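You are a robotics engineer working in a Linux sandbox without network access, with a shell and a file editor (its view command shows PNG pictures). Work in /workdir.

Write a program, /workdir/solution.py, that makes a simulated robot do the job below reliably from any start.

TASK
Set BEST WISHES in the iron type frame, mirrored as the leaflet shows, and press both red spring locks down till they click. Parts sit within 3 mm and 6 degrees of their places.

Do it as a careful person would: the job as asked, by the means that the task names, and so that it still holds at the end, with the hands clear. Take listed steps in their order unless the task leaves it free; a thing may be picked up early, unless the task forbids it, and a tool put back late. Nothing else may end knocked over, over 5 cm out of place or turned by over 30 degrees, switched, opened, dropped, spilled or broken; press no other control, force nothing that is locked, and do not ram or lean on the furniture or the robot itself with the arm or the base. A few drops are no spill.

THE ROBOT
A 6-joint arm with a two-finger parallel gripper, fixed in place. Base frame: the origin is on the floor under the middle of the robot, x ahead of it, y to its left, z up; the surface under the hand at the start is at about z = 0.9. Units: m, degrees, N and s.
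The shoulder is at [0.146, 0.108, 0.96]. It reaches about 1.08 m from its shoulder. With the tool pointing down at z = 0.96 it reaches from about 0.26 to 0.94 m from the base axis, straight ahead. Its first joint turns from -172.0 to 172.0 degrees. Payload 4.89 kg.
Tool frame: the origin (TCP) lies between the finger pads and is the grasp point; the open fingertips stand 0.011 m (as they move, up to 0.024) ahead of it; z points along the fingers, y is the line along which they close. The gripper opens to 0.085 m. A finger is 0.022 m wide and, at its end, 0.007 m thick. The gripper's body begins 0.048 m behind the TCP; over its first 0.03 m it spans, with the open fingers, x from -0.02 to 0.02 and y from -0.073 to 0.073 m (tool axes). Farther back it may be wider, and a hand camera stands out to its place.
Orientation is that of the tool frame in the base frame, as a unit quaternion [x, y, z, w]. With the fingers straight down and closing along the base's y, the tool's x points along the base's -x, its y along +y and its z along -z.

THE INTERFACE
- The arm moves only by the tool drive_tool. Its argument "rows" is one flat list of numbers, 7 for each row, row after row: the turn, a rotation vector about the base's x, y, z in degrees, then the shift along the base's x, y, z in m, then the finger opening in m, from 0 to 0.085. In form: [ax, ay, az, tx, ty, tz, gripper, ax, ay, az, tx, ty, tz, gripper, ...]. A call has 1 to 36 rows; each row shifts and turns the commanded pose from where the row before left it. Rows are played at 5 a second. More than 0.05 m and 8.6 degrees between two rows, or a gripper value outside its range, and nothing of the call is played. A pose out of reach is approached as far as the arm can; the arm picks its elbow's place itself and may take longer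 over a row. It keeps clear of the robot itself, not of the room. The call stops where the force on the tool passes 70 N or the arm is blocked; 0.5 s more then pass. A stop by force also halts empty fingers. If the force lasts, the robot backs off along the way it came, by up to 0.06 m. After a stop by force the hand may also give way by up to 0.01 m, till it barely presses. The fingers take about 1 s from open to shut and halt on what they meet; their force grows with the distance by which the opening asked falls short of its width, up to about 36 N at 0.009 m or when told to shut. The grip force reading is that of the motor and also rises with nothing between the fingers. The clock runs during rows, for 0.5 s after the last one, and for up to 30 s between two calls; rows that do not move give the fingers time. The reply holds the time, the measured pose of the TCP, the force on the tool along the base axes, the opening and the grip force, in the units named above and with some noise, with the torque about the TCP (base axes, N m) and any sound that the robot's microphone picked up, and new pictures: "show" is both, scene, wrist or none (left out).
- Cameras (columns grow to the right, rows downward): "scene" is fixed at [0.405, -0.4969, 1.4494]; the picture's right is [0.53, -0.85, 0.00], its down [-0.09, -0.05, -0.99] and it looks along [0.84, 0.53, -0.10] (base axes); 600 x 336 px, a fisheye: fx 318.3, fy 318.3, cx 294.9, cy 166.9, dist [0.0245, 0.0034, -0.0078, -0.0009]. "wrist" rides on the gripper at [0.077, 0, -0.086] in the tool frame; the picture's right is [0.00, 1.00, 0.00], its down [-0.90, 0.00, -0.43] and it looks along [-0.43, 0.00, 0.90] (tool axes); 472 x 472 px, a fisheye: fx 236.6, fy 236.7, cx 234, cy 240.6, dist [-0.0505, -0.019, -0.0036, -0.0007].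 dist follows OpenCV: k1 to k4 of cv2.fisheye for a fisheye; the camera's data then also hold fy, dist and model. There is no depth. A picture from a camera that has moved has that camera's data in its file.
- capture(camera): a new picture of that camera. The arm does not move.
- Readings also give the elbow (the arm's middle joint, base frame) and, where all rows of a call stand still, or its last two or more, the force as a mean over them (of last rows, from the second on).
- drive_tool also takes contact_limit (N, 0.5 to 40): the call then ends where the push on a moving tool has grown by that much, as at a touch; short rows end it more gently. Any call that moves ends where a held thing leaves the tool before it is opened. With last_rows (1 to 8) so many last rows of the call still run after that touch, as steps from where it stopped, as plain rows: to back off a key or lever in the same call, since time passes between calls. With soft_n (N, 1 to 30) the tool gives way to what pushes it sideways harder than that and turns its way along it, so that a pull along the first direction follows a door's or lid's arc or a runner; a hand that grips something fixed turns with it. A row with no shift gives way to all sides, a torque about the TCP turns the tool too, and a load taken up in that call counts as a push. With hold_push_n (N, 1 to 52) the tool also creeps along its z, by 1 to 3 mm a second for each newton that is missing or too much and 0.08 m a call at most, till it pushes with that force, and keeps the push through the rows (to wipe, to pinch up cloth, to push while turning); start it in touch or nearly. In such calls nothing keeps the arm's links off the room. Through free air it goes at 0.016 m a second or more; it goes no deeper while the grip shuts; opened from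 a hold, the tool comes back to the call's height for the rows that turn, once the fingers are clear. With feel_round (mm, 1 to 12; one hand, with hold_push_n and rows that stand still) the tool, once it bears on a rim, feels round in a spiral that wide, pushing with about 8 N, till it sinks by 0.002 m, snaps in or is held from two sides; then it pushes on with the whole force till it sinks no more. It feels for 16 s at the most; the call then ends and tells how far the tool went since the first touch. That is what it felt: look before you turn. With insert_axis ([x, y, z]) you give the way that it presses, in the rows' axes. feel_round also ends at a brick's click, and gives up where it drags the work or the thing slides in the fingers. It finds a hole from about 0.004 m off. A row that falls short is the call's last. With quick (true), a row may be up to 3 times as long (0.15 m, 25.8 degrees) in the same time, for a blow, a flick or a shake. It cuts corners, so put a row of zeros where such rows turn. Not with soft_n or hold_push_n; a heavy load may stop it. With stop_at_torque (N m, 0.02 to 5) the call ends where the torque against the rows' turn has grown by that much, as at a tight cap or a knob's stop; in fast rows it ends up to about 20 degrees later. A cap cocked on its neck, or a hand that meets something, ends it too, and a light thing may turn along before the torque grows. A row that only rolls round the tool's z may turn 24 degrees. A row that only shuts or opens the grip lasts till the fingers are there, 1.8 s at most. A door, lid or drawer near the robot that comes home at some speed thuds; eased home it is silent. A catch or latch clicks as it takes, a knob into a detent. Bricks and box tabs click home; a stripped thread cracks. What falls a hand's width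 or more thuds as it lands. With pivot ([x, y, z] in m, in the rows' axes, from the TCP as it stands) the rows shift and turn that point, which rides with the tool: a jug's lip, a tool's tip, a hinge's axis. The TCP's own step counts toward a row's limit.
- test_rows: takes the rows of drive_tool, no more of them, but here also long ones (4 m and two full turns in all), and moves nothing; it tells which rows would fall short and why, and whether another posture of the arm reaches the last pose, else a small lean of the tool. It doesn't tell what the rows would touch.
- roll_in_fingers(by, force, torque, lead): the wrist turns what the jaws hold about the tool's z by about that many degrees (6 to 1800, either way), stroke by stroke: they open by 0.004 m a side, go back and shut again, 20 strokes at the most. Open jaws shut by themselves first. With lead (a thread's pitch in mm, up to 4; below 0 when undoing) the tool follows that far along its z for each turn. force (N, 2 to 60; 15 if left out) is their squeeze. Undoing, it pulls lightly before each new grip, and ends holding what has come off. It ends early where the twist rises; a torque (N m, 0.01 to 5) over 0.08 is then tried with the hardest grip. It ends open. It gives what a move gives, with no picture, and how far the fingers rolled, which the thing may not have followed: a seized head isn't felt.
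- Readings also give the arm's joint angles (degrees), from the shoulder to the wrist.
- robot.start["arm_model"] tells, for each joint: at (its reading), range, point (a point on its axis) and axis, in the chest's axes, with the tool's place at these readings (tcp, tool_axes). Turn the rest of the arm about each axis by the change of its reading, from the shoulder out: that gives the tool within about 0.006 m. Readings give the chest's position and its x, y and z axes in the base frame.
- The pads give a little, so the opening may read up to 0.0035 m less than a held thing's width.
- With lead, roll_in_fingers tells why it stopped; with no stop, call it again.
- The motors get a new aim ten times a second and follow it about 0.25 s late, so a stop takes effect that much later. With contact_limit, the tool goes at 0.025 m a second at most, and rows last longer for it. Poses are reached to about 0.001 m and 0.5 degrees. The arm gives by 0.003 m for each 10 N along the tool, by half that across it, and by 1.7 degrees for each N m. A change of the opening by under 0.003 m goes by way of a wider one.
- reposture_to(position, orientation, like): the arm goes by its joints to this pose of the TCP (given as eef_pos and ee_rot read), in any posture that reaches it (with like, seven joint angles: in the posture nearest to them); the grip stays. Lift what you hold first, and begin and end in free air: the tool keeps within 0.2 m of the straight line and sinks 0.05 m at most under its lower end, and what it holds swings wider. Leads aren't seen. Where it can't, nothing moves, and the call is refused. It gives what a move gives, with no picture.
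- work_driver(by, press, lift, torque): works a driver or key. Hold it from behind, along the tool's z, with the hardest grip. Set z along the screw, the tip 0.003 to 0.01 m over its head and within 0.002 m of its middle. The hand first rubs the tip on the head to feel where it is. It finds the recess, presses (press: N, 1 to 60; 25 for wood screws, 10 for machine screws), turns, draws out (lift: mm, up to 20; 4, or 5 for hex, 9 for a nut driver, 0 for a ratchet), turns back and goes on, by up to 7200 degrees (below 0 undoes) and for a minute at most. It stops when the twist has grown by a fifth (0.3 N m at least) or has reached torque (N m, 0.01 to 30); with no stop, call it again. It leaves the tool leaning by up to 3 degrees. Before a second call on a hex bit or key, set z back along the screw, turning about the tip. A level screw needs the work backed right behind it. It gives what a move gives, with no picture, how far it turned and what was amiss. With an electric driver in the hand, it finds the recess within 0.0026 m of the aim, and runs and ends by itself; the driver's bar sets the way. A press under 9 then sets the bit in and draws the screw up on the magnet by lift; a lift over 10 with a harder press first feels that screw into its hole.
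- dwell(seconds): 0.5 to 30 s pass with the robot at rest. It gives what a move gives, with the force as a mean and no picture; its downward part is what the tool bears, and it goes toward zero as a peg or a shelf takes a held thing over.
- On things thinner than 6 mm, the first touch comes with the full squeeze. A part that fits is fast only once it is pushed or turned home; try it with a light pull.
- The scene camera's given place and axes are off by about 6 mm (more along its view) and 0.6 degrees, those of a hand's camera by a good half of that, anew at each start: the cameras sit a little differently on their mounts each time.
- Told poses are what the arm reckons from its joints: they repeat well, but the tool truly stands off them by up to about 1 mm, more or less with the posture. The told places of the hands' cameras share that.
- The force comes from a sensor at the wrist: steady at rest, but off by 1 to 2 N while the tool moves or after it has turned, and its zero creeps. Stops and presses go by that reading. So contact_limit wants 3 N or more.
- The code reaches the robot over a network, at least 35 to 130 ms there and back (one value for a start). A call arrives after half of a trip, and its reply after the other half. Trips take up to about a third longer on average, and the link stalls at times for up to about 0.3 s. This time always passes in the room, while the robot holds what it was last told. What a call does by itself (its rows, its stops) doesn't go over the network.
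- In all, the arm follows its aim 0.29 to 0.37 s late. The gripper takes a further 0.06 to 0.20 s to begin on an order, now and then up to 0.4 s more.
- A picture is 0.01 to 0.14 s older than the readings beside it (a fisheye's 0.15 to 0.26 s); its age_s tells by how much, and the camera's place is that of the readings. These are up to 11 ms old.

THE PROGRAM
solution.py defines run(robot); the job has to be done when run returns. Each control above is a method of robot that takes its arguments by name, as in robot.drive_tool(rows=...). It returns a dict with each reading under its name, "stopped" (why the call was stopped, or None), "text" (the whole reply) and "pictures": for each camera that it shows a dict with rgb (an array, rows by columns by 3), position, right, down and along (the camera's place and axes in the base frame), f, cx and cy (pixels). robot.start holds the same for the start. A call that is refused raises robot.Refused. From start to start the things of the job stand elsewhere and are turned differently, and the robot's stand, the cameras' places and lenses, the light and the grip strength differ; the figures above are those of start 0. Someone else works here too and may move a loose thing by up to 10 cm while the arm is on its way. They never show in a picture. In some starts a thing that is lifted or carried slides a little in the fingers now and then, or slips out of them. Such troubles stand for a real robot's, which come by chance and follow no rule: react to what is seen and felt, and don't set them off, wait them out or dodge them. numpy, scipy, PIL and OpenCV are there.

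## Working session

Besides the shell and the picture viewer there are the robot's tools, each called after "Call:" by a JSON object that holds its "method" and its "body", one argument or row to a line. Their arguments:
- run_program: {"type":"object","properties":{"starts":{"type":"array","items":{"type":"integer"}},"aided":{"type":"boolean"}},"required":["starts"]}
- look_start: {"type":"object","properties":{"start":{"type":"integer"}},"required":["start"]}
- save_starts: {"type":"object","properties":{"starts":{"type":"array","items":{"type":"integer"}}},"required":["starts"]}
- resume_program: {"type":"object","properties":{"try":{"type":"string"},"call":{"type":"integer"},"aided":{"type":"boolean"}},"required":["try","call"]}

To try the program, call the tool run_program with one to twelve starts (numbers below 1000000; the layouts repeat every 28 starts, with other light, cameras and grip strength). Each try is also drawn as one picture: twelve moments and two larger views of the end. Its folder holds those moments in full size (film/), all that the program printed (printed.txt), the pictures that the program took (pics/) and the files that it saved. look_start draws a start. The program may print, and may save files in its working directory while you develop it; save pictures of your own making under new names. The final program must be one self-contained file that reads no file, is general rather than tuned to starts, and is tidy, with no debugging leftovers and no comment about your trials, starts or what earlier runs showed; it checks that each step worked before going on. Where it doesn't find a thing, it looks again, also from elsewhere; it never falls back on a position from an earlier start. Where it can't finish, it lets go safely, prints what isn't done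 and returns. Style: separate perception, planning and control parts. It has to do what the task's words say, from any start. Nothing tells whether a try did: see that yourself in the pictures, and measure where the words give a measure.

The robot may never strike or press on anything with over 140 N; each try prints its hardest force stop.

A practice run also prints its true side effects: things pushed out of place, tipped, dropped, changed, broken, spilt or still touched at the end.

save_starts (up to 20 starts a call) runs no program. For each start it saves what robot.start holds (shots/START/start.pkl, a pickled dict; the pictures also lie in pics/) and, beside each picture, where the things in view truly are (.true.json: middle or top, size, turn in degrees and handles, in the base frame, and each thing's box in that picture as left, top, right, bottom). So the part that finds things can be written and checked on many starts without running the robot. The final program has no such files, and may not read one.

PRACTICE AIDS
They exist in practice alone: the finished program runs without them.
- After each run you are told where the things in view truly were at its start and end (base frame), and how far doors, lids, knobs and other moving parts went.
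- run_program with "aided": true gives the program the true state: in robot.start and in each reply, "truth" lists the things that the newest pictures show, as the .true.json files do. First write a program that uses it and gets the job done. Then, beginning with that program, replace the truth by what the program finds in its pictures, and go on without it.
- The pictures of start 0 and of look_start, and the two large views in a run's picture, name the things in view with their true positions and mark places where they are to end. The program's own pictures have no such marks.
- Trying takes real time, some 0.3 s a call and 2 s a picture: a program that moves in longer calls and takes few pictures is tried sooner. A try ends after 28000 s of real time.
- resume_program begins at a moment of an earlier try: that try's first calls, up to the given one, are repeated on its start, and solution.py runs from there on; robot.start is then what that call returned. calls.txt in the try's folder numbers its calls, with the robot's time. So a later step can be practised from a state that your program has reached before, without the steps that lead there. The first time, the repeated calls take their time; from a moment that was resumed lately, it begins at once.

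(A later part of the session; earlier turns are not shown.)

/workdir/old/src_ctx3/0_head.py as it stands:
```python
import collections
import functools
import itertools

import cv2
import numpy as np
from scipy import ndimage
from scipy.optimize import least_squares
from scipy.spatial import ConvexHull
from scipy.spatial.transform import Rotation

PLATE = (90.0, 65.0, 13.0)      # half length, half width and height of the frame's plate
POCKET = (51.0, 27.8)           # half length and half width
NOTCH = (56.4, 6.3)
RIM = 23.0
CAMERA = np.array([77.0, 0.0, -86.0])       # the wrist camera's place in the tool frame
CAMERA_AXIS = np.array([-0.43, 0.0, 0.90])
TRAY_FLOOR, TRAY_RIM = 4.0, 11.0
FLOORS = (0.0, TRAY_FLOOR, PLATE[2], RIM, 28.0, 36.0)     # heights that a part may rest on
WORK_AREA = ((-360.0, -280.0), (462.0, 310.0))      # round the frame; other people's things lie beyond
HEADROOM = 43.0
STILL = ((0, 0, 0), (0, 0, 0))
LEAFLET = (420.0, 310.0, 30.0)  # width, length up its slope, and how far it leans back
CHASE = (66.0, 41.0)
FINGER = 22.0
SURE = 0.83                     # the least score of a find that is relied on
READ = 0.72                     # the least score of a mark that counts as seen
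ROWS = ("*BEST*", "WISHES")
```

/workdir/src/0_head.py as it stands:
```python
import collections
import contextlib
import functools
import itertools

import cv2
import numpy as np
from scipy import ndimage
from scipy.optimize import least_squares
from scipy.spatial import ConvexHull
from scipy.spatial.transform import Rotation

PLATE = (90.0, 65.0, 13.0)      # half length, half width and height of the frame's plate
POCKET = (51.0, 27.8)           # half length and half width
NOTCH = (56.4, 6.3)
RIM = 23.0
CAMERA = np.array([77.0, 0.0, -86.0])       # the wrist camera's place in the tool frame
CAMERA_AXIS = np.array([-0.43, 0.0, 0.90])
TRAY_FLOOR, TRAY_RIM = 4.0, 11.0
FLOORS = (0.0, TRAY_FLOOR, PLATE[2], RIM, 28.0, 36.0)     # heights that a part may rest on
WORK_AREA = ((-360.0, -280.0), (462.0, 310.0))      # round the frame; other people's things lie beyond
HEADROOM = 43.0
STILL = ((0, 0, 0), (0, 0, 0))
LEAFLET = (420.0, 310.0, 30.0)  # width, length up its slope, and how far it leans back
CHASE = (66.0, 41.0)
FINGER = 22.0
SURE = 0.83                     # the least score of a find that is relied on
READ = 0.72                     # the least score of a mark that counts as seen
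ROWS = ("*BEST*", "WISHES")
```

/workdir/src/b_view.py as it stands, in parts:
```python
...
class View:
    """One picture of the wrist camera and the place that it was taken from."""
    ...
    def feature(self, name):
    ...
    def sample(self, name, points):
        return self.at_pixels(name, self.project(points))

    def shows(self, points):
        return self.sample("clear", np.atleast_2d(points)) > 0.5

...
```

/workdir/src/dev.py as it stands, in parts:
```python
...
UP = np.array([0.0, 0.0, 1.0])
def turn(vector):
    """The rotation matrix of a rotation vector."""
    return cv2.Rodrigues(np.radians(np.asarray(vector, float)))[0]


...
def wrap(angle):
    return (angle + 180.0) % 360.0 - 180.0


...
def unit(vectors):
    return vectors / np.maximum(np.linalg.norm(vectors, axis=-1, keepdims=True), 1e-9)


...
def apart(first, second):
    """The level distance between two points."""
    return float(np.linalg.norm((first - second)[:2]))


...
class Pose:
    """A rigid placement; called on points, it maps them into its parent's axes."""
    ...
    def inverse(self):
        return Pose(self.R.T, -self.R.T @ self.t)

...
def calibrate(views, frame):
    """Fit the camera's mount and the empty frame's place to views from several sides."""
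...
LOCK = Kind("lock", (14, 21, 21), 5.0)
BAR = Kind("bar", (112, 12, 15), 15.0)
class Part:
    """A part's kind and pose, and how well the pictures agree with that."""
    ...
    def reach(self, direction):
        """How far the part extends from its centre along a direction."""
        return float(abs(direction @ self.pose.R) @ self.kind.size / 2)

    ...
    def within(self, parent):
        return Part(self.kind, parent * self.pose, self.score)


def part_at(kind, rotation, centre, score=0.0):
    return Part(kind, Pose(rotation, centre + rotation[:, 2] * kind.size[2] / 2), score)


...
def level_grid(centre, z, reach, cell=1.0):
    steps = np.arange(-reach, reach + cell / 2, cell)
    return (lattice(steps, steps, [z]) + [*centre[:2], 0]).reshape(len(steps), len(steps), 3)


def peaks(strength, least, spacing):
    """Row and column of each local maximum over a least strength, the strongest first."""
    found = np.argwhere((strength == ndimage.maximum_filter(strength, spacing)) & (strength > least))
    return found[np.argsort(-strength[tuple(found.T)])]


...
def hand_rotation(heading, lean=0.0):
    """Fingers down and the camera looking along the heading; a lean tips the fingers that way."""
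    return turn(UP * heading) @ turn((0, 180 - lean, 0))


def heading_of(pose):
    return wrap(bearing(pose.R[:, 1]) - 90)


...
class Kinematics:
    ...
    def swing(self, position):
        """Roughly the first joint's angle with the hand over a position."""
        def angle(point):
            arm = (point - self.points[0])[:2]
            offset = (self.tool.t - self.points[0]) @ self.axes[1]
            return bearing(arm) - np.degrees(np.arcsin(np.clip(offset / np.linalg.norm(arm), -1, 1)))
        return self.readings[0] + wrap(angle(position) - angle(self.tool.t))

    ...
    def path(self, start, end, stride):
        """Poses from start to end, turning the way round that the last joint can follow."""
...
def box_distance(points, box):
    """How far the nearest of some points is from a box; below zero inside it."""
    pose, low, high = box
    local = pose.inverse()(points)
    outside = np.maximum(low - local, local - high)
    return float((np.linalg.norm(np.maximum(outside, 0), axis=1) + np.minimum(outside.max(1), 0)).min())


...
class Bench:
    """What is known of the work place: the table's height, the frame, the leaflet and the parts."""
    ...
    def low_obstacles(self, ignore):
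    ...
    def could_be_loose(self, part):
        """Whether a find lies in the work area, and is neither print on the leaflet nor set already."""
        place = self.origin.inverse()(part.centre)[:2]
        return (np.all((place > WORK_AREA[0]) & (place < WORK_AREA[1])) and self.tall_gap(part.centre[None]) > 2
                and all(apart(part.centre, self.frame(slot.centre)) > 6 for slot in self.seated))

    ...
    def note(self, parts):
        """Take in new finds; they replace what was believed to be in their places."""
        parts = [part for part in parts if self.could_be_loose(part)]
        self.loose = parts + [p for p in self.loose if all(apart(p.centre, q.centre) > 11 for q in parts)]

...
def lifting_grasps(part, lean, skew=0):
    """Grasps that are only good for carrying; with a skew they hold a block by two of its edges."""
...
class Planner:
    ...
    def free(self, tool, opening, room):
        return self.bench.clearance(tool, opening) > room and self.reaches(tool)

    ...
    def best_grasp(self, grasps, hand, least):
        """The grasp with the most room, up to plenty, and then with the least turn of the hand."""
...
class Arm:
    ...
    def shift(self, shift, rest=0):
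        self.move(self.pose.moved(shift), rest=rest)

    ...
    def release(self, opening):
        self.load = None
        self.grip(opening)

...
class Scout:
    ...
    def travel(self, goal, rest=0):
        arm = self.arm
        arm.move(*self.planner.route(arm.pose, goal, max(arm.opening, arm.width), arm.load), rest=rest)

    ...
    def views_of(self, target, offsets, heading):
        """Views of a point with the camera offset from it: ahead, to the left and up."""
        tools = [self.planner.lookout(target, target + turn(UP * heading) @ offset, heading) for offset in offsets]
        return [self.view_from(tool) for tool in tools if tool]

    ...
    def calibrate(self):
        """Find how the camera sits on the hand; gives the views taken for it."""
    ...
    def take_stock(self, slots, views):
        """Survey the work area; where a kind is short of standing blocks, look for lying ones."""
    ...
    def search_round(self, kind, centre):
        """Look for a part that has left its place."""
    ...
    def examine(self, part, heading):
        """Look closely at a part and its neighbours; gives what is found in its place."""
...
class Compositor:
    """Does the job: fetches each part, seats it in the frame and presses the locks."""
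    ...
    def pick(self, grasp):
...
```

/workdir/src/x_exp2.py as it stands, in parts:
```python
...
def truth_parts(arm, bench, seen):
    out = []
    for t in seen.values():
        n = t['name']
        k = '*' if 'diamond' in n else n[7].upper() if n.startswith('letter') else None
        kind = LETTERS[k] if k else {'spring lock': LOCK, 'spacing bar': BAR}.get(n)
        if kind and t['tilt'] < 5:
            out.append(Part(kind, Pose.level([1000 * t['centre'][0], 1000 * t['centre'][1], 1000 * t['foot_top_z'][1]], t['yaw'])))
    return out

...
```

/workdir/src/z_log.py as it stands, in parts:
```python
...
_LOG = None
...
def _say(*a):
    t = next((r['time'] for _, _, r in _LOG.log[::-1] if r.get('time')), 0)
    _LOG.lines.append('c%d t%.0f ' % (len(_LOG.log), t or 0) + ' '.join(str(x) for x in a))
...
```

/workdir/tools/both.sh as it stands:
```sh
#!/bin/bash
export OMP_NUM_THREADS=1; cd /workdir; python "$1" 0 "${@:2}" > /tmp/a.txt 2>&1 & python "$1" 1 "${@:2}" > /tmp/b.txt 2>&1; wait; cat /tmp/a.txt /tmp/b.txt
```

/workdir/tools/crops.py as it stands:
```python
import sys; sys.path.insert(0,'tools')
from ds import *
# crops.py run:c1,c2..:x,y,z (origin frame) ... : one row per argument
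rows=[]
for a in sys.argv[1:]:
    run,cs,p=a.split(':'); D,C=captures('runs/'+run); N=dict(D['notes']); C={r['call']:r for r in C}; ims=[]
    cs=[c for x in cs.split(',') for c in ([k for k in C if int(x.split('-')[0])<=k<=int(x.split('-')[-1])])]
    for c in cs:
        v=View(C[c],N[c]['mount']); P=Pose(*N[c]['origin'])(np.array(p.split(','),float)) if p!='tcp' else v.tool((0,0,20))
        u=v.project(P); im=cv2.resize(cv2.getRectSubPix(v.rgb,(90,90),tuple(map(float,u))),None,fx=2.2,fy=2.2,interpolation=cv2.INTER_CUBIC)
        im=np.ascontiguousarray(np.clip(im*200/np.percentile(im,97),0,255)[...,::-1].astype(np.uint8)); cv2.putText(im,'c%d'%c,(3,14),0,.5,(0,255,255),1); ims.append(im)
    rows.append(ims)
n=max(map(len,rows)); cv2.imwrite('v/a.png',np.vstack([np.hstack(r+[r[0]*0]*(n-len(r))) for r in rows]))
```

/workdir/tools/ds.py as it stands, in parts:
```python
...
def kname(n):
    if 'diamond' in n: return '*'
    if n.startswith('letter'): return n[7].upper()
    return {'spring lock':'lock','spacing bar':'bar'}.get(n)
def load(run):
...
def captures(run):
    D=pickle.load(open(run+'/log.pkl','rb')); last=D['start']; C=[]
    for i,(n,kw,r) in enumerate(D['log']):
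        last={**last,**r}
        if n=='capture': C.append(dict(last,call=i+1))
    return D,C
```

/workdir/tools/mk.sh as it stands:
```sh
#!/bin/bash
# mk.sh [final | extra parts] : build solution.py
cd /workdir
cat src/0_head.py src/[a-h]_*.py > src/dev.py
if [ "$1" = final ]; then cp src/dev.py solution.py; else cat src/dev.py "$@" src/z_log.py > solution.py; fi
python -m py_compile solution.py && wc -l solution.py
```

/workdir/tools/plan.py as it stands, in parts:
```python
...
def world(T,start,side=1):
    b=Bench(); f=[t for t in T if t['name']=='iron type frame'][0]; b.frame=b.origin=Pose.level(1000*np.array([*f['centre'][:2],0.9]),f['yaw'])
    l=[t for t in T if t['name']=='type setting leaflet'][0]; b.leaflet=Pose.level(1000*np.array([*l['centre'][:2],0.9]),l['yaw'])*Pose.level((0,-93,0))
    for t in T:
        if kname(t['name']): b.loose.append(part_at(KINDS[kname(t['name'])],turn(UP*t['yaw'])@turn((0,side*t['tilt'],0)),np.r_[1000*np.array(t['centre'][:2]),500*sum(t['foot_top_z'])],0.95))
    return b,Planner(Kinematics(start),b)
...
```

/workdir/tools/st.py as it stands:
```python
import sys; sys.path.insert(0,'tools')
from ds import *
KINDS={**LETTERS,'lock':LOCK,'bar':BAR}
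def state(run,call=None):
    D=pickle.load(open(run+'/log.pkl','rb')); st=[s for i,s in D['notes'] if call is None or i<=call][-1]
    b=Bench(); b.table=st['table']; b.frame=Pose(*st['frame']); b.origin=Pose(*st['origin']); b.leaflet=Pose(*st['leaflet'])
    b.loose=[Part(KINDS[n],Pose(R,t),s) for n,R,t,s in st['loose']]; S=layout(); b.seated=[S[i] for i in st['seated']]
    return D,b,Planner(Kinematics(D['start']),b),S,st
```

View /workdir/v/a.png

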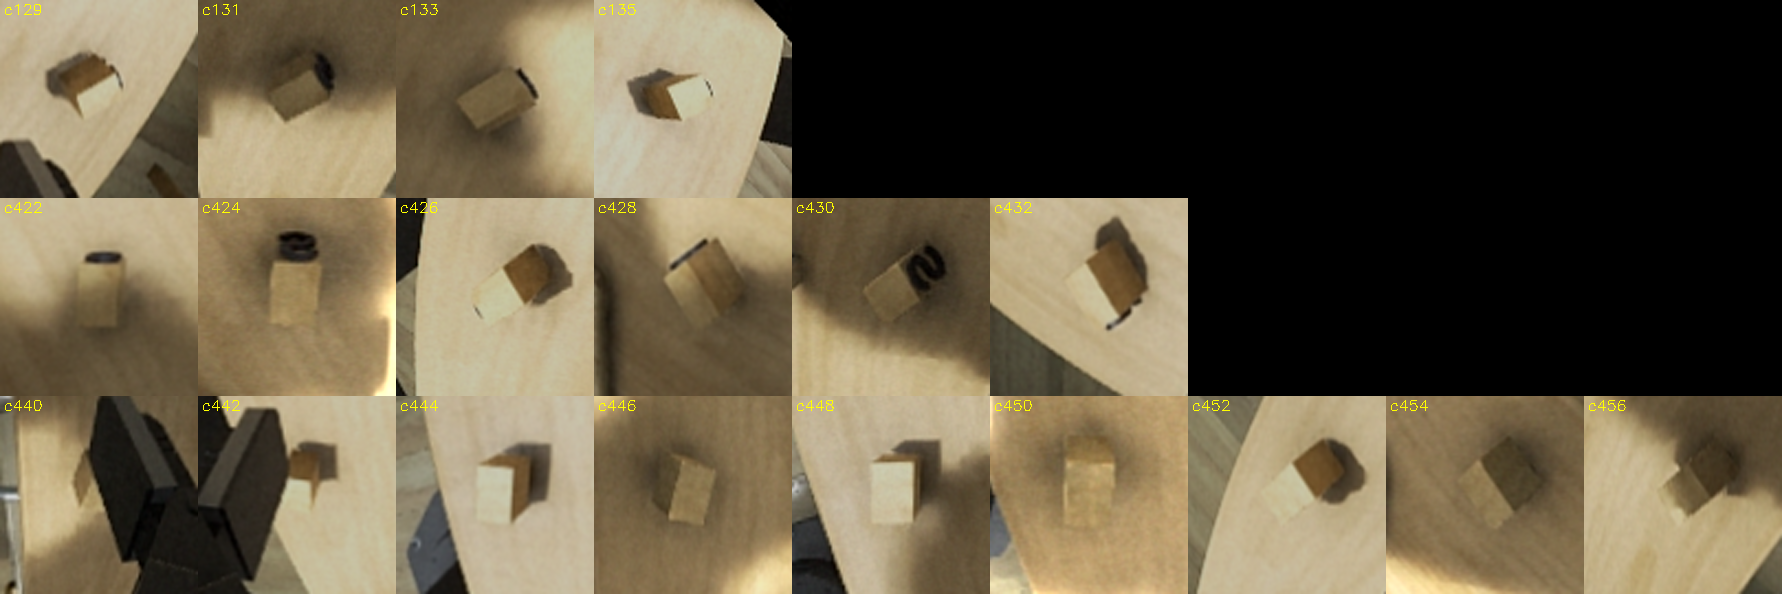

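```bash
cd /workdir; cat > src/x_drop.py <<'E'

def _kname(n):
    if 'diamond' in n: return '*'
    if n.startswith('letter'): return n[7].upper()
    return {'spring lock': 'lock', 'spacing bar': 'bar'}.get(n)
def _work(self):
    arm, bench, scout, pl = self.arm, self.bench, self.scout, self.planner
    scout.take_stock(self.slots, scout.calibrate())
    rng = np.random.default_rng(int(bench.frame.t[0])); _LOG.drops = []
    first = [p for p in bench.loose if p.kind.name in ('lock', 'bar', 'I', 'W')]
    rest = [p for p in bench.loose if p not in first and not p.tumbles]; rng.shuffle(rest)
    for believed in first + rest[:5]:
        try:
            part = scout.examine(believed, heading_of(arm.pose))
            g = part and pl.best_grasp(lifting_grasps(part, 0), arm.pose, 2)
            if not g or not self.pick(g): continue
            for _ in range(200):
                spot = bench.origin((rng.uniform(-230, 250), rng.uniform(-140, 70), 0)); x, y, _ = abs(bench.origin.inverse()(spot))
                R = hand_rotation(rng.uniform(-90, 60), rng.uniform(-55, -35))
                if part.kind is BAR: R = hand_rotation(rng.uniform(-90, 60)) @ turn((rng.choice((-50, 50)), 0, 0))
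                held = arm.load.within(Pose(R)); tool = Pose(R, spot + UP * (held.reach(UP) + rng.uniform(22, 40)) - held.centre)
                if (x > 115 or y > 90) and all(apart(spot, p.centre) > 50 + (50 if part.kind is BAR else 0) for p in bench.loose) and pl.free(tool, 45, 4): break
            scout.travel(tool, rest=1); arm.release(arm.width + 16); arm.shift(UP * 40)
        except (Slip, Bump):
            if not arm.lost: raise
            spot, arm.lost = arm.lost.centre, None; arm.shift(UP * 40)
        c0 = len(_LOG.log); scout.search_round(part.kind, spot); c1 = len(_LOG.log)
        T = [t for _, _, r in _LOG.log[c0:] for t in r.get('truth', []) if _kname(t['name']) == part.kind.name]
        if not T: continue
        t = min(T, key=lambda t: apart(1000 * np.array(t['centre']), spot)); c = np.r_[1000 * np.array(t['centre'][:2]), 500 * sum(t['foot_top_z'])]
        scout.views_of(c, ((-35, 30, 175), (-77, 0, 145)), heading_of(arm.pose))
        for h in sorted(t['yaw'] + np.arange(0, 360, 90), key=lambda h: wrap(h - arm.kinematics.swing(c))): scout.views_of(c, [(-125, 0, 130)], h)
        _say('DROP', c0, c1, len(_LOG.log), t['name'].replace(' ', '_'), bench.origin.inverse()(c), t['yaw'], t['tilt'], t['size'], t['foot_top_z'])
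        bench.note([part_at(part.kind, turn(UP * t['yaw']), c, 0.5)])
Compositor.work = _work
E
tools/mk.sh src/x_drop.py
```

```text
1718 solution.py
```

Call:
{"method": "run_program", "body": {
  "starts": [16,17,19],
  "aided": true
}}

```text
start 16: the program ran to its end; ended at 678 s after 375 calls; force stops 0; side effects: none; picture: runs/018_start16/film.png
truly, at the start (base frame, m): spacing bar middle [0.56, -0.184, 0.907], turned 143.0 degrees; diamond block middle [0.633, -0.077, 0.912], turned 6.0 degrees; letter t block middle [0.615, -0.435, 0.916], turned -77.0 degrees; letter s block middle [0.573, -0.114, 0.912], turned 138.0 degrees; letter e block middle [0.566, -0.252, 0.912], turned 98.0 degrees; letter b block middle [0.767, -0.353, 0.912], turned -10.0 degrees; diamond block middle [0.791, -0.314, 0.912], turned 120.0 degrees; letter s block middle [0.782, -0.167, 0.916], turned 35.0 degrees; letter e block middle [0.49, -0.562, 0.912], turned -161.0 degrees; letter h block middle [0.61, -0.156, 0.912], turned -51.0 degrees; letter s block middle [0.649, -0.129, 0.912], turned 148.0 degrees; letter i block middle [0.729, -0.379, 0.912], turned 29.0 degrees; letter w block middle [0.702, -0.047, 0.912], turned 4.0 degrees; spring lock middle [0.499, -0.225, 0.91], turned 59.0 degrees; spring lock middle [0.386, -0.292, 0.91], turned 177.0 degrees; iron type frame middle [0.682, -0.286, 0.911], turned -135.0 degrees
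truly, at the end (base frame, m): spacing bar middle [0.563, -0.487, 0.914], turned 148.0 degrees; diamond block middle [0.544, -0.378, 0.914], turned -118.0 degrees; letter t block middle [0.615, -0.435, 0.916], turned -77.0 degrees; letter s block middle [0.444, -0.387, 0.911], turned -165.0 degrees; letter e block middle [0.61, -0.212, 0.906], turned 43.0 degrees; letter b block middle [0.767, -0.353, 0.912], turned -10.0 degrees; diamond block middle [0.791, -0.314, 0.912], turned 120.0 degrees; letter s block middle [0.782, -0.167, 0.916], turned 35.0 degrees; letter e block middle [0.754, -0.184, 0.911], turned 46.0 degrees; letter h block middle [0.61, -0.156, 0.912], turned -51.0 degrees; letter s block middle [0.649, -0.129, 0.912], turned 148.0 degrees; letter i block middle [0.501, -0.283, 0.911], turned -135.0 degrees; letter w block middle [0.479, -0.329, 0.914], turned -107.0 degrees; spring lock middle [0.559, -0.415, 0.911], turned 125.0 degrees; spring lock middle [0.764, -0.105, 0.911], turned -138.0 degrees; iron type frame middle [0.682, -0.286, 0.911], turned -135.0 degrees
Not done: set bar, set *, set T, set S, set E, set B, set *, set S, set E, set H, set S, set I, set W, set lock, set lock, click a lock, click a lock

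start 17: the program ran to its end; ended at 703 s after 375 calls; force stops 0; side effects: none; picture: runs/018_start17/film.png
truly, at the start (base frame, m): spacing bar middle [0.836, -0.176, 0.907], turned -132.0 degrees; diamond block middle [0.526, -0.023, 0.912], turned -174.0 degrees; letter t block middle [0.595, -0.099, 0.912], turned -145.0 degrees; letter s block middle [0.786, -0.08, 0.912], turned 99.0 degrees; letter e block middle [0.702, -0.28, 0.912], turned -27.0 degrees; letter b block middle [0.656, 0.071, 0.912], turned 22.0 degrees; diamond block middle [0.622, 0.017, 0.912], turned -80.0 degrees; letter s block middle [0.651, -0.03, 0.912], turned 96.0 degrees; letter e block middle [0.458, -0.101, 0.912], turned 148.0 degrees; letter h block middle [0.873, 0.073, 0.912], turned -154.0 degrees; letter s block middle [0.502, -0.389, 0.912], turned -75.0 degrees; letter i block middle [0.509, -0.114, 0.912], turned -164.0 degrees; letter w block middle [0.939, 0.002, 0.912], turned 107.0 degrees; spring lock middle [0.747, -0.249, 0.91], turned -23.0 degrees; spring lock middle [0.578, -0.056, 0.91], turned 34.0 degrees; letter o block middle [0.492, -0.267, 0.916], turned -141.0 degrees
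truly, at the end (base frame, m): spacing bar middle [0.738, 0.065, 0.914], turned -39.0 degrees; letter t block middle [0.595, -0.099, 0.912], turned -145.0 degrees; letter s block middle [0.818, -0.063, 0.911], turned 12.0 degrees; letter e block middle [0.492, -0.278, 0.916], turned 137.0 degrees; letter b block middle [0.488, -0.21, 0.911], turned 146.0 degrees; diamond block middle [0.622, 0.017, 0.912], turned -80.0 degrees; letter s block middle [0.651, -0.03, 0.912], turned 96.0 degrees; letter h block middle [0.542, -0.208, 0.917], turned 39.0 degrees; letter s block middle [0.502, -0.389, 0.912], turned -75.0 degrees; letter i block middle [0.515, -0.125, 0.904], turned 150.0 degrees; letter w block middle [0.543, -0.348, 0.919], turned -150.0 degrees; spring lock middle [0.452, -0.215, 0.914], turned 25.0 degrees; spring lock middle [0.571, -0.28, 0.914], turned -83.0 degrees; type tray middle [0.53, -0.268, 0.905], turned -135.0 degrees; front cover middle [0.247, -0.487, 0.916], turned -135.0 degrees; green swatch card middle [0.182, -0.422, 0.915], turned -135.0 degrees
Not done: set bar, set *, set T, set S, set E, set B, set *, set S, set E, set H, set S, set I, set W, set lock, set lock, click a lock, click a lock

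start 19: the program ran to its end; ended at 642 s after 350 calls; force stops 0; side effects: none; picture: runs/018_start19/film.png
truly, at the start (base frame, m): spacing bar middle [0.569, -0.128, 0.907], turned 46.0 degrees; diamond block middle [0.761, -0.268, 0.912], turned -49.0 degrees; letter t block middle [0.552, -0.577, 0.912], turned -68.0 degrees; letter s block middle [0.667, -0.059, 0.916], turned 21.0 degrees; letter e block middle [0.625, -0.143, 0.912], turned -125.0 degrees; letter b block middle [0.59, -0.028, 0.912], turned -118.0 degrees; diamond block middle [0.519, -0.248, 0.912], turned -39.0 degrees; letter s block middle [0.411, -0.227, 0.912], turned 7.0 degrees; letter e block middle [0.556, -0.464, 0.916], turned 71.0 degrees; letter h block middle [0.774, 0.036, 0.912], turned 1.0 degrees; letter s block middle [0.571, -0.193, 0.912], turned -99.0 degrees; letter i block middle [0.675, -0.358, 0.912], turned 163.0 degrees; letter w block middle [0.772, -0.139, 0.916], turned -36.0 degrees; spring lock middle [0.485, -0.208, 0.91], turned 15.0 degrees; spring lock middle [0.736, -0.333, 0.91], turned -22.0 degrees; iron type frame middle [0.647, -0.251, 0.911], turned -135.0 degrees
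truly, at the end (base frame, m): spacing bar middle [0.514, -0.096, 0.907], turned 46.0 degrees; diamond block middle [0.539, -0.399, 0.912], turned 116.0 degrees; letter t block middle [0.454, -0.289, 0.914], turned 29.0 degrees; letter s block middle [0.667, -0.059, 0.916], turned 21.0 degrees; letter b block middle [0.59, -0.357, 0.907], turned 44.0 degrees; diamond block middle [0.519, -0.248, 0.912], turned -39.0 degrees; letter s block middle [0.411, -0.227, 0.912], turned 7.0 degrees; letter e block middle [0.556, -0.464, 0.916], turned 71.0 degrees; letter h block middle [0.774, 0.036, 0.912], turned 1.0 degrees; letter i block middle [0.697, -0.031, 0.914], turned -79.0 degrees; letter w block middle [0.485, -0.398, 0.914], turned 77.0 degrees; spring lock middle [0.672, -0.134, 0.914], turned -121.0 degrees; spring lock middle [0.456, -0.323, 0.911], turned -78.0 degrees; type tray middle [0.495, -0.375, 0.905], turned -135.0 degrees; letter o block middle [0.411, -0.307, 0.914], turned -70.0 degrees; iron type frame middle [0.647, -0.251, 0.911], turned -135.0 degrees
Not done: set bar, set *, set T, set S, set E, set B, set *, set S, set E, set H, set S, set I, set W, set lock, set lock, click a lock, click a lock
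```

```bash
cd /workdir; for r in runs/018_*; do echo $r; grep -E "DROP|search_round|take_stock|RAISED|left" $r/trace.txt | sed 's/  */ /g' | cut -c1-150; done
```

```text
runs/018_start16
c58 t81 take_stock . . -> None | **BEEHILOSSSTWbll cpu24
c77 t131 search_round bar . -> None bar[226. 58.4 11.5] 0.84 lock[ 84.9 -173. 12.5] 0.81 | **BEEHILOSSSTWbll cpu5
c89 t158 DROP 69 77 89 spacing_bar [226.1 56.8 13.6] 148.0 89 [0.112, 0.012, 0.015] [0.904, 0.924]
c108 t184 search_round lock . -> None bar[226.1 56.8 13.6] 0.50 lock[ 84.9 -173. 12.5] 0.81 | **BEEHILOSSSTWbl 
c120 t210 DROP 100 108 120 spring_lock [-186.4 -70.5 10.6] -135.0 90 [0.014, 0.021, 0.021] [0.904, 0.918]
c139 t237 search_round lock . -> None bar[226. 57.8 14.6] 0.76 lock[-186.4 -70.5 10.6] 0.50 | **BEEHILOSSSTWbl 
c151 t260 DROP 131 139 151 spring_lock [177.9 3.1 10.6] -133.0 90 [0.014, 0.021, 0.021] [0.904, 0.918]
c170 t287 search_round W . -> None W~[ 174. -115.6 14.5] 0.28 bar[225.9 60.1 11.5] 0.81 T[150.2 60.6 11.5] 0.81 lock[177.9 3.1 10.6] 0.50 lock[-186.4 
c182 t315 DROP 162 170 182 letter_w_block [ 173.5 -114.3 14.1] -107.0 90 [0.022, 0.021, 0.023] [0.904, 0.925]
c202 t351 search_round I . -> None L[153.4 65.2 11.5] 0.79 W[ 173.5 -114.3 14.1] 0.50 bar[225.9 60.1 11.5] 0.81 lock[177.9 3.1 10.6] 0.50 lock[-186.4 
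c214 t377 DROP 194 202 214 letter_i_block [ 125.4 -131.2 10.6] -135.0 44 [0.008, 0.021, 0.023] [0.9, 0.922]
c233 t406 search_round S . -> None S~[239.9 -99.9 10.9] 0.36 I[ 223.1 -230.6 47.5] 0.79 I[ 125.4 -131.2 10.6] 0.50 S[ -87.7 -135.1 11.5] 0.88 L[153.4 
c246 t444 DROP 225 233 246 letter_s_block [239.3 -98.1 10.6] 165.0 90 [0.014, 0.021, 0.023] [0.904, 0.918]
c266 t481 search_round * . -> None *~[162.9 -35.6 14.5] 0.26 L[-29. -59.2 5.5] 0.76 S[239.3 -98.1 10.6] 0.50 I[ 223.1 -230.6 47.5] 0.79 I[ 125.4 -131.
c278 t504 DROP 258 266 278 diamond_block [162.3 -33.6 14.1] -118.0 90 [0.015, 0.021, 0.023] [0.904, 0.925]
c297 t530 search_round E . -> None E~[ 78. -108.2 6.5] 0.37 I[ 134. -130.6 7.7] 0.77 *[162.3 -33.6 14.1] 0.50 L[-29. -59.2 5.5] 0.76 S[239.3 -98.1 10.
c310 t559 DROP 289 297 310 letter_e_block [ 78. -107.7 6.1] 33.0 90 [0.013, 0.021, 0.023] [0.9, 0.913]
c329 t585 search_round E . -> None E~[ -1.1 -105.8 6.5] 0.32 *[-56.7 97.5 11.5] 0.79 E[ 78. -107.7 6.1] 0.50 I[ 134. -130.6 7.7] 0.77 *[162.3 -33.6 14
c341 t613 DROP 321 329 341 letter_e_block [-123.3 -21.8 11.1] 46.0 90 [0.013, 0.021, 0.023] [0.9, 0.923]
c360 t642 search_round O . -> None O~[ -96.2 -112.6 7.8] 0.30 E[-123.3 -21.8 11.1] 0.50 E~[ -1.1 -105.8 6.5] 0.32 *[-56.7 97.5 11.5] 0.79 E[ 78. -107.
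c373 t676 DROP 352 360 373 letter_o_block [ -95.9 -113.1 7.1] -50.0 90 [0.016, 0.021, 0.023] [0.9, 0.915]
runs/018_start17
c62 t102 take_stock . . -> None | **BEEHILOSSSTWbll cpu42
c81 t164 search_round bar . -> None lock[ 13.7 -134.6 7.3] 0.83 | **BEEHILOSSSTWll cpu4
c93 t188 DROP 73 81 93 spacing_bar [-188.1 -108.9 14.8] -39.0 90 [0.112, 0.012, 0.015] [0.904, 0.925]
c112 t214 search_round W . -> None bar[-188.1 -108.9 14.8] 0.50 lock[ 13.7 -134.6 7.3] 0.83 | **BEEHILOSSSTbll cpu4
c124 t238 DROP 104 112 124 letter_w_block [241.7 45.6 19.3] -148.0 68 [0.022, 0.021, 0.023] [0.904, 0.934]
c143 t265 search_round lock . -> None lock[ 10.9 -136. 10.5] 0.96 W[241.7 45.6 19.3] 0.50 bar[-188.1 -108.9 14.8] 0.50 | **BEEHILOSSSTWbl 
c155 t289 DROP 135 143 155 spring_lock [ 212.1 -112.9 14.8] 25.0 90 [0.014, 0.021, 0.021] [0.904, 0.925]
c175 t325 search_round lock . -> None lock[ 212.1 -112.9 14.8] 0.50 W[241.7 45.6 19.3] 0.50 bar[-188.1 -108.9 14.8] 0.50 | **BEEHILOSSSTWbl cpu5
c187 t354 DROP 167 175 187 spring_lock [173.9 17.2 14.8] -83.0 90 [0.014, 0.021, 0.021] [0.904, 0.925]
c206 t382 search_round I . -> None I~[ 104.2 -133.6 4.1] 0.37 lock[173.9 17.2 14.8] 0.50 lock[ 212.1 -112.9 14.8] 0.50 W[241.7 45.6 19.3] 0.50 bar[-18
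c218 t410 DROP 198 206 218 letter_i_block [ 104. -132. 4.3] 150.0 90 [0.008, 0.021, 0.023] [0.9, 0.908]
c237 t436 search_round S . -> None S~[-153.3 37.2 10.9] 0.35 bar[-187.2 -108.3 15.3] 0.80 S[ -58.7 -104. 11.5] 0.93 B[-132.5 -168.3 15.5] 0.79 I[ 104.
c249 t470 DROP 229 237 249 letter_s_block [-155.7 36.8 11.3] -137.0 90 [0.014, 0.021, 0.023] [0.904, 0.918]
c268 t497 search_round H . -> None S[-155.7 36.8 11.3] 0.50 bar[-187.2 -108.3 15.3] 0.80 B[-132.5 -168.3 15.5] 0.79 I[ 104. -132. 4.3] 0.50 lock[173.9
c280 t524 DROP 260 268 280 letter_h_block [143.5 -54.2 16.8] 39.0 90 [0.016, 0.021, 0.023] [0.904, 0.929]
c299 t553 search_round B . -> None B~[ 156.1 -102.4 11.4] 0.28 S[ -59.7 -103.3 11.5] 0.81 H[143.5 -54.2 16.8] 0.50 S[-155.7 36.8 11.3] 0.50 bar[-187.2
c311 t587 DROP 291 299 311 letter_b_block [ 154.8 -102.3 11.8] 127.0 90 [0.015, 0.021, 0.023] [0.904, 0.919]
c330 t613 search_round O . -> None O[-187. 32.3 15.5] 0.98 bar[-187.5 -109. 11.5] 0.83 B[ 154.8 -102.3 11.8] 0.50 H[143.5 -54.2 16.8] 0.50 S[-155.7 36
c342 t647 DROP 322 330 342 letter_o_block [-187.5 31.8 15.8] 30.0 0 [0.016, 0.021, 0.023] [0.904, 0.927]
c361 t675 search_round E . -> None E[228.2 -40.1 15.5] 0.93 L[ 31.8 -94.1 11.5] 0.77 O[-187.5 31.8 15.8] 0.50 bar[-187.5 -109. 11.5] 0.83 B[ 154.8 -10
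c373 t701 DROP 353 361 373 letter_e_block [228.3 -40. 15.8] 137.0 0 [0.013, 0.021, 0.023] [0.904, 0.927]
runs/018_start19
c62 t101 take_stock . . -> None | **BEEHILOSSSTWbll cpu36
c85 t164 search_round lock . -> None lock[ 84.2 -145. 10.5] 0.97 | **BEEHILOSSSTWl cpu3
c98 t189 DROP 77 85 98 spring_lock [186.4 -84.1 10.3] -79.0 90 [0.014, 0.021, 0.021] [0.904, 0.918]
c117 t215 search_round W . -> None W~[218. -9.7 14.5] 0.28 lock[186.4 -84.1 10.3] 0.50 | **BEEHILOSSSTWll cpu4
c129 t241 DROP 109 117 129 letter_w_block [219. -10.5 13.8] 77.0 90 [0.022, 0.021, 0.023] [0.904, 0.925]
c148 t269 search_round lock . -> None W[219. -10.5 13.8] 0.50 lock[186.4 -84.1 10.3] 0.50 | **BEEHILOSSSTWl 
c160 t292 DROP 140 148 160 spring_lock [-99.9 -64.9 12.8] -121.0 66 [0.014, 0.021, 0.021] [0.899, 0.928]
c179 t319 search_round I . -> None I~[-191.6 -120.3 14.5] 0.31 lock[-99.9 -64.9 12.8] 0.50 W[219. -10.5 13.8] 0.50 lock[186.4 -84.1 10.3] 0.50 | **BEE
c191 t342 DROP 171 179 191 letter_i_block [-190.5 -120. 13.8] -79.0 90 [0.008, 0.021, 0.023] [0.904, 0.925]
c210 t368 search_round L . -> None L~[-155.4 31.9 10.1] 0.35 *[-67.9 92.3 11.5] 0.83 I[-190.5 -120. 13.8] 0.50 lock[-99.9 -64.9 12.8] 0.50 W[219. -10.
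c223 t400 DROP 202 210 223 letter_l_block [-154.4 32. 9.3] 31.0 90 [0.012, 0.021, 0.023] [0.904, 0.916]
c242 t428 search_round * . -> None *~[181.5 27.4 11.6] 0.30 *[ 87.6 -92.9 11.5] 0.92 S[ 150.1 -184.1 11.5] 0.81 L[-154.4 32. 9.3] 0.50 I[-190.5 -120. 
c254 t457 DROP 234 242 254 diamond_block [181.5 28.4 10.8] 144.0 90 [0.015, 0.021, 0.023] [0.904, 0.919]
c273 t483 search_round O . -> None O~~[ 207.5 -128.2 11.5] 0.33 S[ 12.7 -95. 11.5] 0.82 E[218.3 92.7 11.5] 0.77 *[181.5 28.4 10.8] 0.50 L[-154.4 32. 9
c285 t512 DROP 265 273 285 letter_o_block [ 206.9 -127.2 13.8] -70.0 90 [0.016, 0.021, 0.023] [0.904, 0.925]
c304 t538 search_round T . -> None T~[ 163.1 -111.2 14.5] 0.37 L[208.2 -11.6 15.5] 0.78 O[ 206.9 -127.2 13.8] 0.50 E[218.3 92.7 11.5] 0.77 *[181.5 28.
c316 t567 DROP 296 304 316 letter_t_block [ 163.8 -109.5 13.8] 29.0 90 [0.014, 0.021, 0.023] [0.904, 0.925]
c336 t604 search_round B . -> None B~[116.7 34.3 7.4] 0.40 T[ 163.8 -109.5 13.8] 0.50 L[208.2 -11.6 15.5] 0.78 O[ 206.9 -127.2 13.8] 0.50 *[181.5 28.4
c348 t640 DROP 328 336 348 letter_b_block [115.8 34.8 6.8] 44.0 90 [0.015, 0.021, 0.023] [0.9, 0.915]
```

```bash
cd /workdir; python tools/crops.py 018_start16:101-120:-186,-70,12 018_start17:136-155:212,-113,15 018_start19:141-160:-100,-65,13 018_start16:195-214:125,-131,11 018_start17:105-124:242,46,19 018_start17:261-280:143,-54,17 018_start16:70-89:226,57,14; python -c "
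import cv2; a=cv2.imread('/workdir/v/a.png'); cv2.imwrite('/workdir/v/a.png',cv2.resize(a,None,fx=.85,fy=.85,interpolation=cv2.INTER_AREA))"
```

```text
(no output)
```

View /workdir/v/a.png

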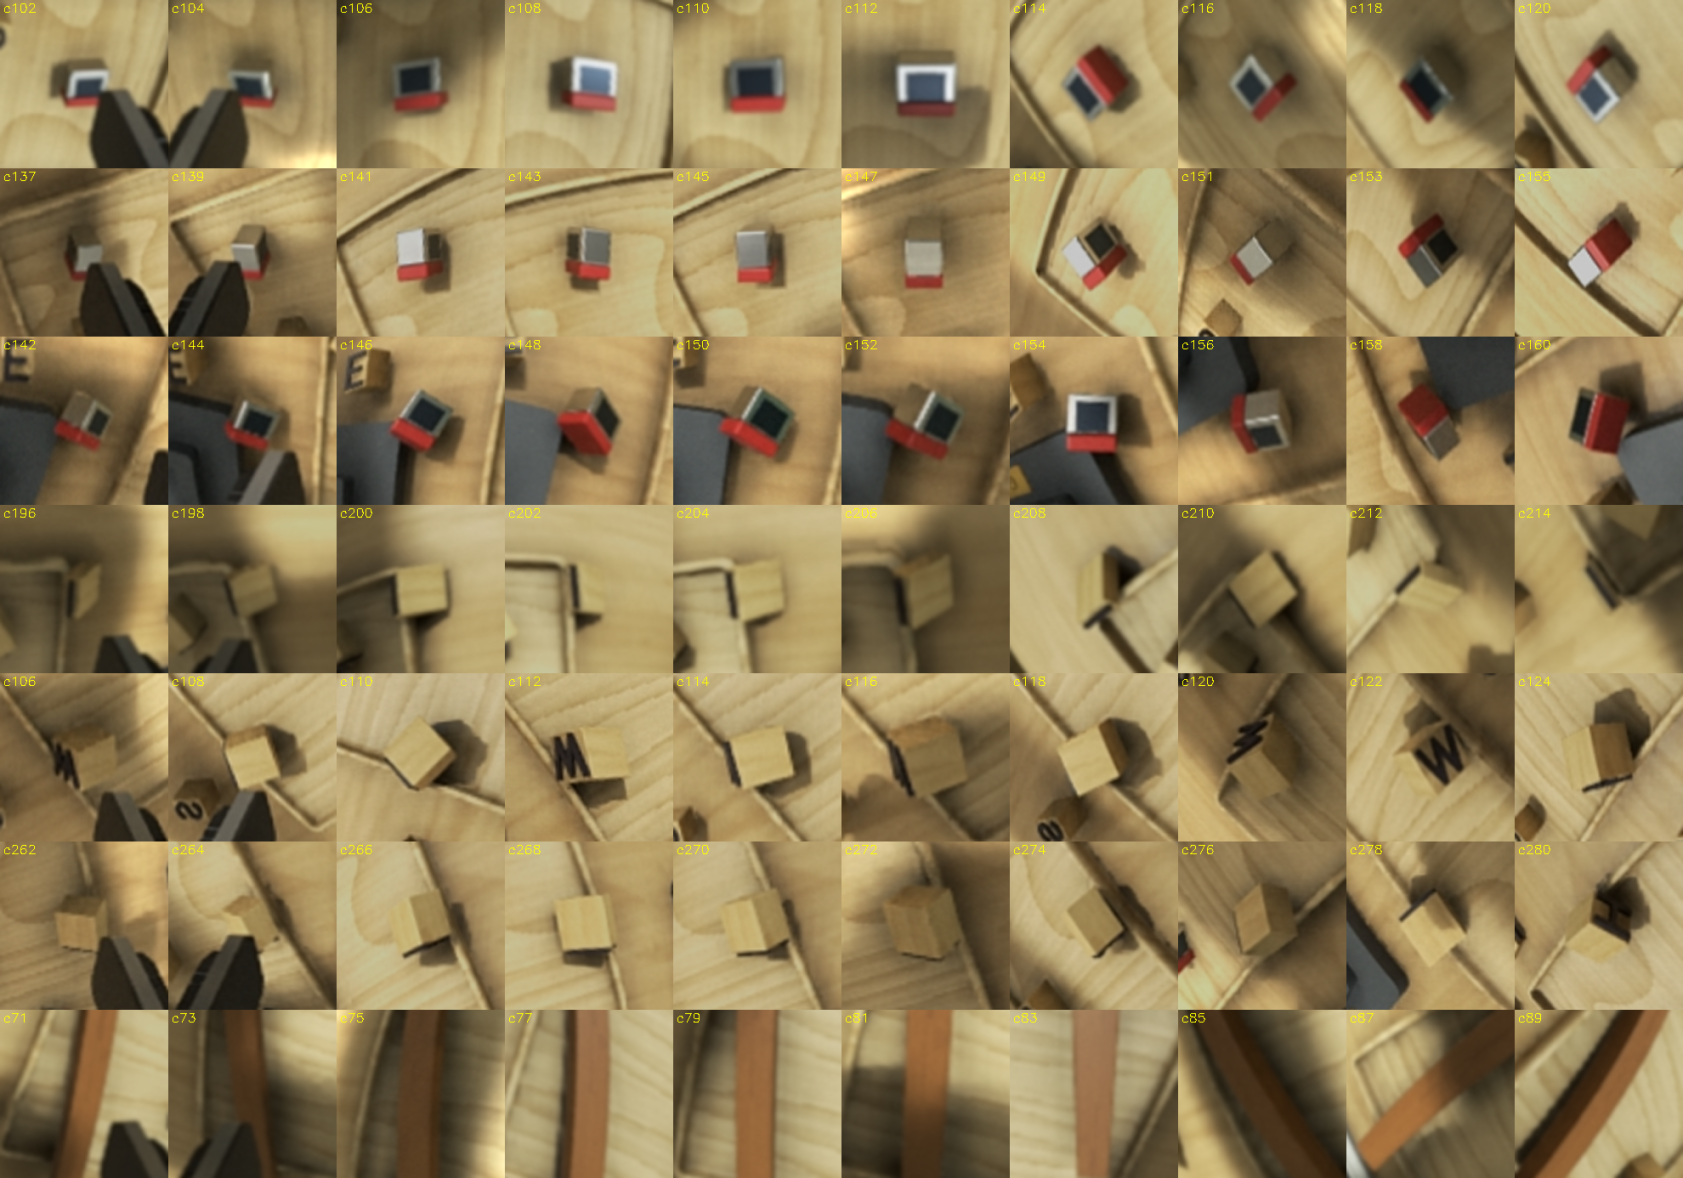

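```bash
cd /workdir; cat > tools/drops.py <<'E'
import sys,re; sys.path.insert(0,'tools')
from st import *
def drops(pattern='runs/018_*'):
    for run in sorted(glob.glob(pattern)):
        D,C=captures(run); N=dict(D['notes'])
        for l in open(run+'/trace.txt'):
            if ' DROP ' not in l: continue
            w=l.replace('[',' ').replace(']',' ').replace(',',' ').split(); c0,c1,c2=map(int,w[3:6]); kind=KINDS[kname(w[6].replace('_',' '))]
            _,b,pl,S,st=state(run,c2) if 0 else (0,None,0,0,N[max(k for k in N if k<=c2)])
            b=Bench(); b.table=st['table']; b.frame=Pose(*st['frame']); b.origin=Pose(*st['origin']); b.leaflet=Pose(*st['leaflet'])
            c=b.origin(np.array(w[7:10],float)); T={}
            for r in C:
                if c0<r['call']<=c2:
                    for t in r.get('truth',[]):
                        if kname(t['name']): T[tuple(t['centre'])]=t
            b.loose=[part_at(KINDS[kname(t['name'])],turn(UP*t['yaw']),1000*np.array(t['centre']),.9) for t in T.values() if apart(1000*np.array(t['centre']),c)>5]
            V=lambda a,z:[View(r,st['mount'],b.screens) for r in C if a<r['call']<=z]
            yield dict(run=run[-7:],call=c1,kind=kind,c=c,yaw=float(w[10]),tilt=float(w[11]),top=1000*float(w[-1])-900,b=b,far=V(c0,c1),near=V(c1,c2))
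E
cat > /tmp/m1.py <<'E'
import sys; sys.path.insert(0,'tools')
from drops import *
np.set_printoptions(precision=0)
def stain(v):
    strokes=cv2.morphologyEx(np.log(np.maximum(v.feature('bare'),4)),cv2.MORPH_BLACKHAT,np.ones((9,9)))
    cold=cv2.morphologyEx(cv2.GaussianBlur(v.feature('warmth'),(0,0),.8),cv2.MORPH_BLACKHAT,np.ones((13,13)))
    s=np.sqrt(strokes*cold)*v.feature('clear')
    v.maps['stain']=cv2.GaussianBlur(cv2.dilate(np.clip(s,0,.6),np.ones((5,5))),(0,0),2)
    v.maps['blush']=cv2.GaussianBlur(np.clip(v.feature('redness')-v.wood_redness-.08,0,.3)*v.feature('clear'),(0,0),2)
def marks(views,name,centre,reach,table):
    layers=np.array([level_grid(centre,table+z,reach,2) for z in range(3,34,4)]); tot=0;wt=.1
    for v in views:
        w=v.shows(layers)*unit(v.camera.t-layers)[...,2]**3; tot=tot+w*v.sample(name,layers); wt=wt+w
    s=tot/wt; best=s.max(0)
    return [(layers[s[:,i,j].argmax(),i,j],best[i,j]) for i,j in peaks(best,.05,9)]
for k,d in enumerate(drops()):
    if k%2!=int(sys.argv[1]): continue
    b=d['b']; out=[]
    for views,reach in ((d['far'],150),(d['near'],40)):
        for v in views: stain(v)
        M=marks(views,'stain' if d['kind'].lettered else 'blush',d['c'],reach,b.table)
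        M=[(p,s) for p,s in M if b.could_be_loose(Part(LOCK,Pose(None,p))) and all(box_distance(p[None],q.box)>12 for q in b.loose) and (box_distance(p[None],b.low_obstacles(None)[0])>3 and not all(abs(b.frame.inverse()(p))[:2]<PLATE[:2]) or not d['kind'].lettered)]
        near=lambda p: apart(p,d['c'])<(60 if d['kind'] is BAR else 20)
        t=[(p,s) for p,s in M if near(p)]; f=[(p,s) for p,s in M if not near(p)]
        out.append(('T%.2f %s'%(t[0][1],t[0][0]-d['c']) if t else 'T-').ljust(24)+('F%.2f %s'%(f[0][1],b.origin.inverse()(f[0][0])) if f else '').ljust(26))
    print(d['run'],d['call'],d['kind'].name.ljust(4),'%3d'%d['tilt'],*out)
E
tools/mk.sh; time tools/both.sh /tmp/m1.py | sort
```

```text
1683 solution.py
start16 108 lock  90 T0.26 [ 4.  4. 20.]                                T0.27 [2. 8. 4.]                                  
start16 139 lock  90 T0.27 [ 2. -8.  8.]                                T0.28 [ 4. -8.  4.]                               
start16 170 W     90 T0.19 [12. -4.  1.]     F0.28 [106.  19.  31.]     T0.18 [12.  0.  9.]     F0.11 [ 141. -138.    7.] 
start16 202 I     44 T0.27 [-8. -4.  8.]     F0.28 [ 122. -239.   15.]  T0.27 [-10.  -2.   8.]  F0.10 [128. -92.  31.]    
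start16 233 S     90 T0.28 [  4. -12.   4.]  F0.24 [ 41. -84.  31.]     T0.23 [  4. -12.   4.]  F0.13 [ 252. -136.   11.] 
start16 266 *     90 T0.08 [14.  2. -3.]     F0.12 [ 251. -137.    3.]  T0.13 [12. -4.  5.]     F0.07 [135. -26.   3.]    
start16 297 E     90 T0.31 [  8. -10.  -3.]  F0.25 [ 144. -239.   23.]  T0.08 [ 6. -4. 25.]     F0.07 [ 36. -99.  31.]    
start16 329 E     90 T0.28 [-6. 12.  4.]     F0.18 [-151.  162.   27.]  T0.26 [-8.  8. -0.]     F0.10 [-99. -54.  31.]    
start16 360 O     90 T0.08 [  8. -14.  12.]  F0.39 [ -3. -91.  31.]     T-                      F0.11 [-140. -114.    7.] 
start16 77 bar   89 T0.15 [ 46. -24.   1.]                             T0.16 [ 2. -2. -7.]                               
start17 112 W     68 T0.36 [-10.  -2.   4.]  F0.52 [141. 157.  31.]     T0.46 [-8. -8.  4.]     F0.09 [259.   9.   3.]    
start17 143 lock  90 T0.27 [ 2. -8. 12.]                                T0.27 [ 2. -8.  8.]                               
start17 175 lock  90 T0.26 [ 6.  0. 16.]     F0.09 [229. -94.  31.]     T0.26 [ 8. -2.  8.]                               
start17 206 I     90 T0.27 [  4. -12.   7.]  F0.26 [ 169. -254.   31.]  T0.23 [10. -6. -1.]     F0.17 [ 131. -116.   27.] 
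start17 237 S     90 T0.23 [12.  4.  4.]     F0.28 [-140. -129.   23.]  T0.22 [10.  4.  4.]     F0.11 [-139.   76.    7.] 
start17 268 H     90 T0.26 [ 8. -8.  6.]     F0.36 [143. 158.  31.]     T0.23 [14. -4. -2.]     F0.08 [131. -10.   3.]    
start17 299 B     90 T0.26 [12.  2. -1.]     F0.22 [ 199. -237.    7.]  T0.33 [12.  6.  3.]     F0.18 [ 139. -138.    7.] 
start17 330 O      0 T0.48 [-2.  2.  3.]     F0.15 [-192.  135.   27.]  T0.55 [-6.  2. 11.]     F0.13 [-199.    1.    3.] 
start17 361 E      0 T0.54 [-2.  2. 11.]     F0.45 [ 50. -68.  31.]     T0.57 [-2.  2. 11.]     F0.10 [172. -40.  31.]    
start17 81 bar   90 T0.18 [-22.  20.  -4.]                             T0.18 [-30.  24.  -4.]                            
start19 117 W     90 T0.28 [-12.   6.   9.]  F0.12 [ 253. -138.    3.]  T0.28 [-12.   0.   9.]  F0.12 [252.  11.   7.]    
start19 148 lock  66 T0.28 [ 2. -4. 10.]     F0.05 [-278.  -99.   31.]  T0.29 [-2. -6. 10.]                               
start19 179 I     90 T0.25 [-12.  -2.   9.]  F0.18 [-118. -260.   31.]  T0.27 [-12.  -2.   9.]  F0.10 [-212. -138.    7.] 
start19 210 L     90 T0.28 [-14.  -2.   2.]  F0.22 [-194.  165.   23.]  T0.30 [ -8. -12.   2.]  F0.12 [-137.   72.   11.] 
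start19 242 *     90 T0.16 [10. -6.  4.]     F0.15 [251.  98.   7.]     T0.16 [10. -6.  4.]     F0.08 [136.  40.  11.]    
start19 273 O     90 T0.25 [10.  8. 17.]     F0.47 [ 46. -76.  27.]     T0.27 [10.  4.  9.]     F0.16 [ 251. -137.    7.] 
start19 304 T     90 T0.23 [  2. -12.  13.]  F0.25 [ 182. -247.   31.]  T0.21 [ 8. -8.  9.]     F0.15 [ 138. -138.    7.] 
start19 336 B     90 T0.22 [ -8. -14.   8.]  F0.19 [ 31. 162.  31.]     T0.23 [10.  8.  4.]     F0.07 [129.  -9.   3.]    
start19 85 lock  90 T0.26 [ 0. -6.  9.]                                T0.28 [ 8. -6.  5.]                               
real	0m6.042s
user	0m9.813s
sys	0m1.148s
```

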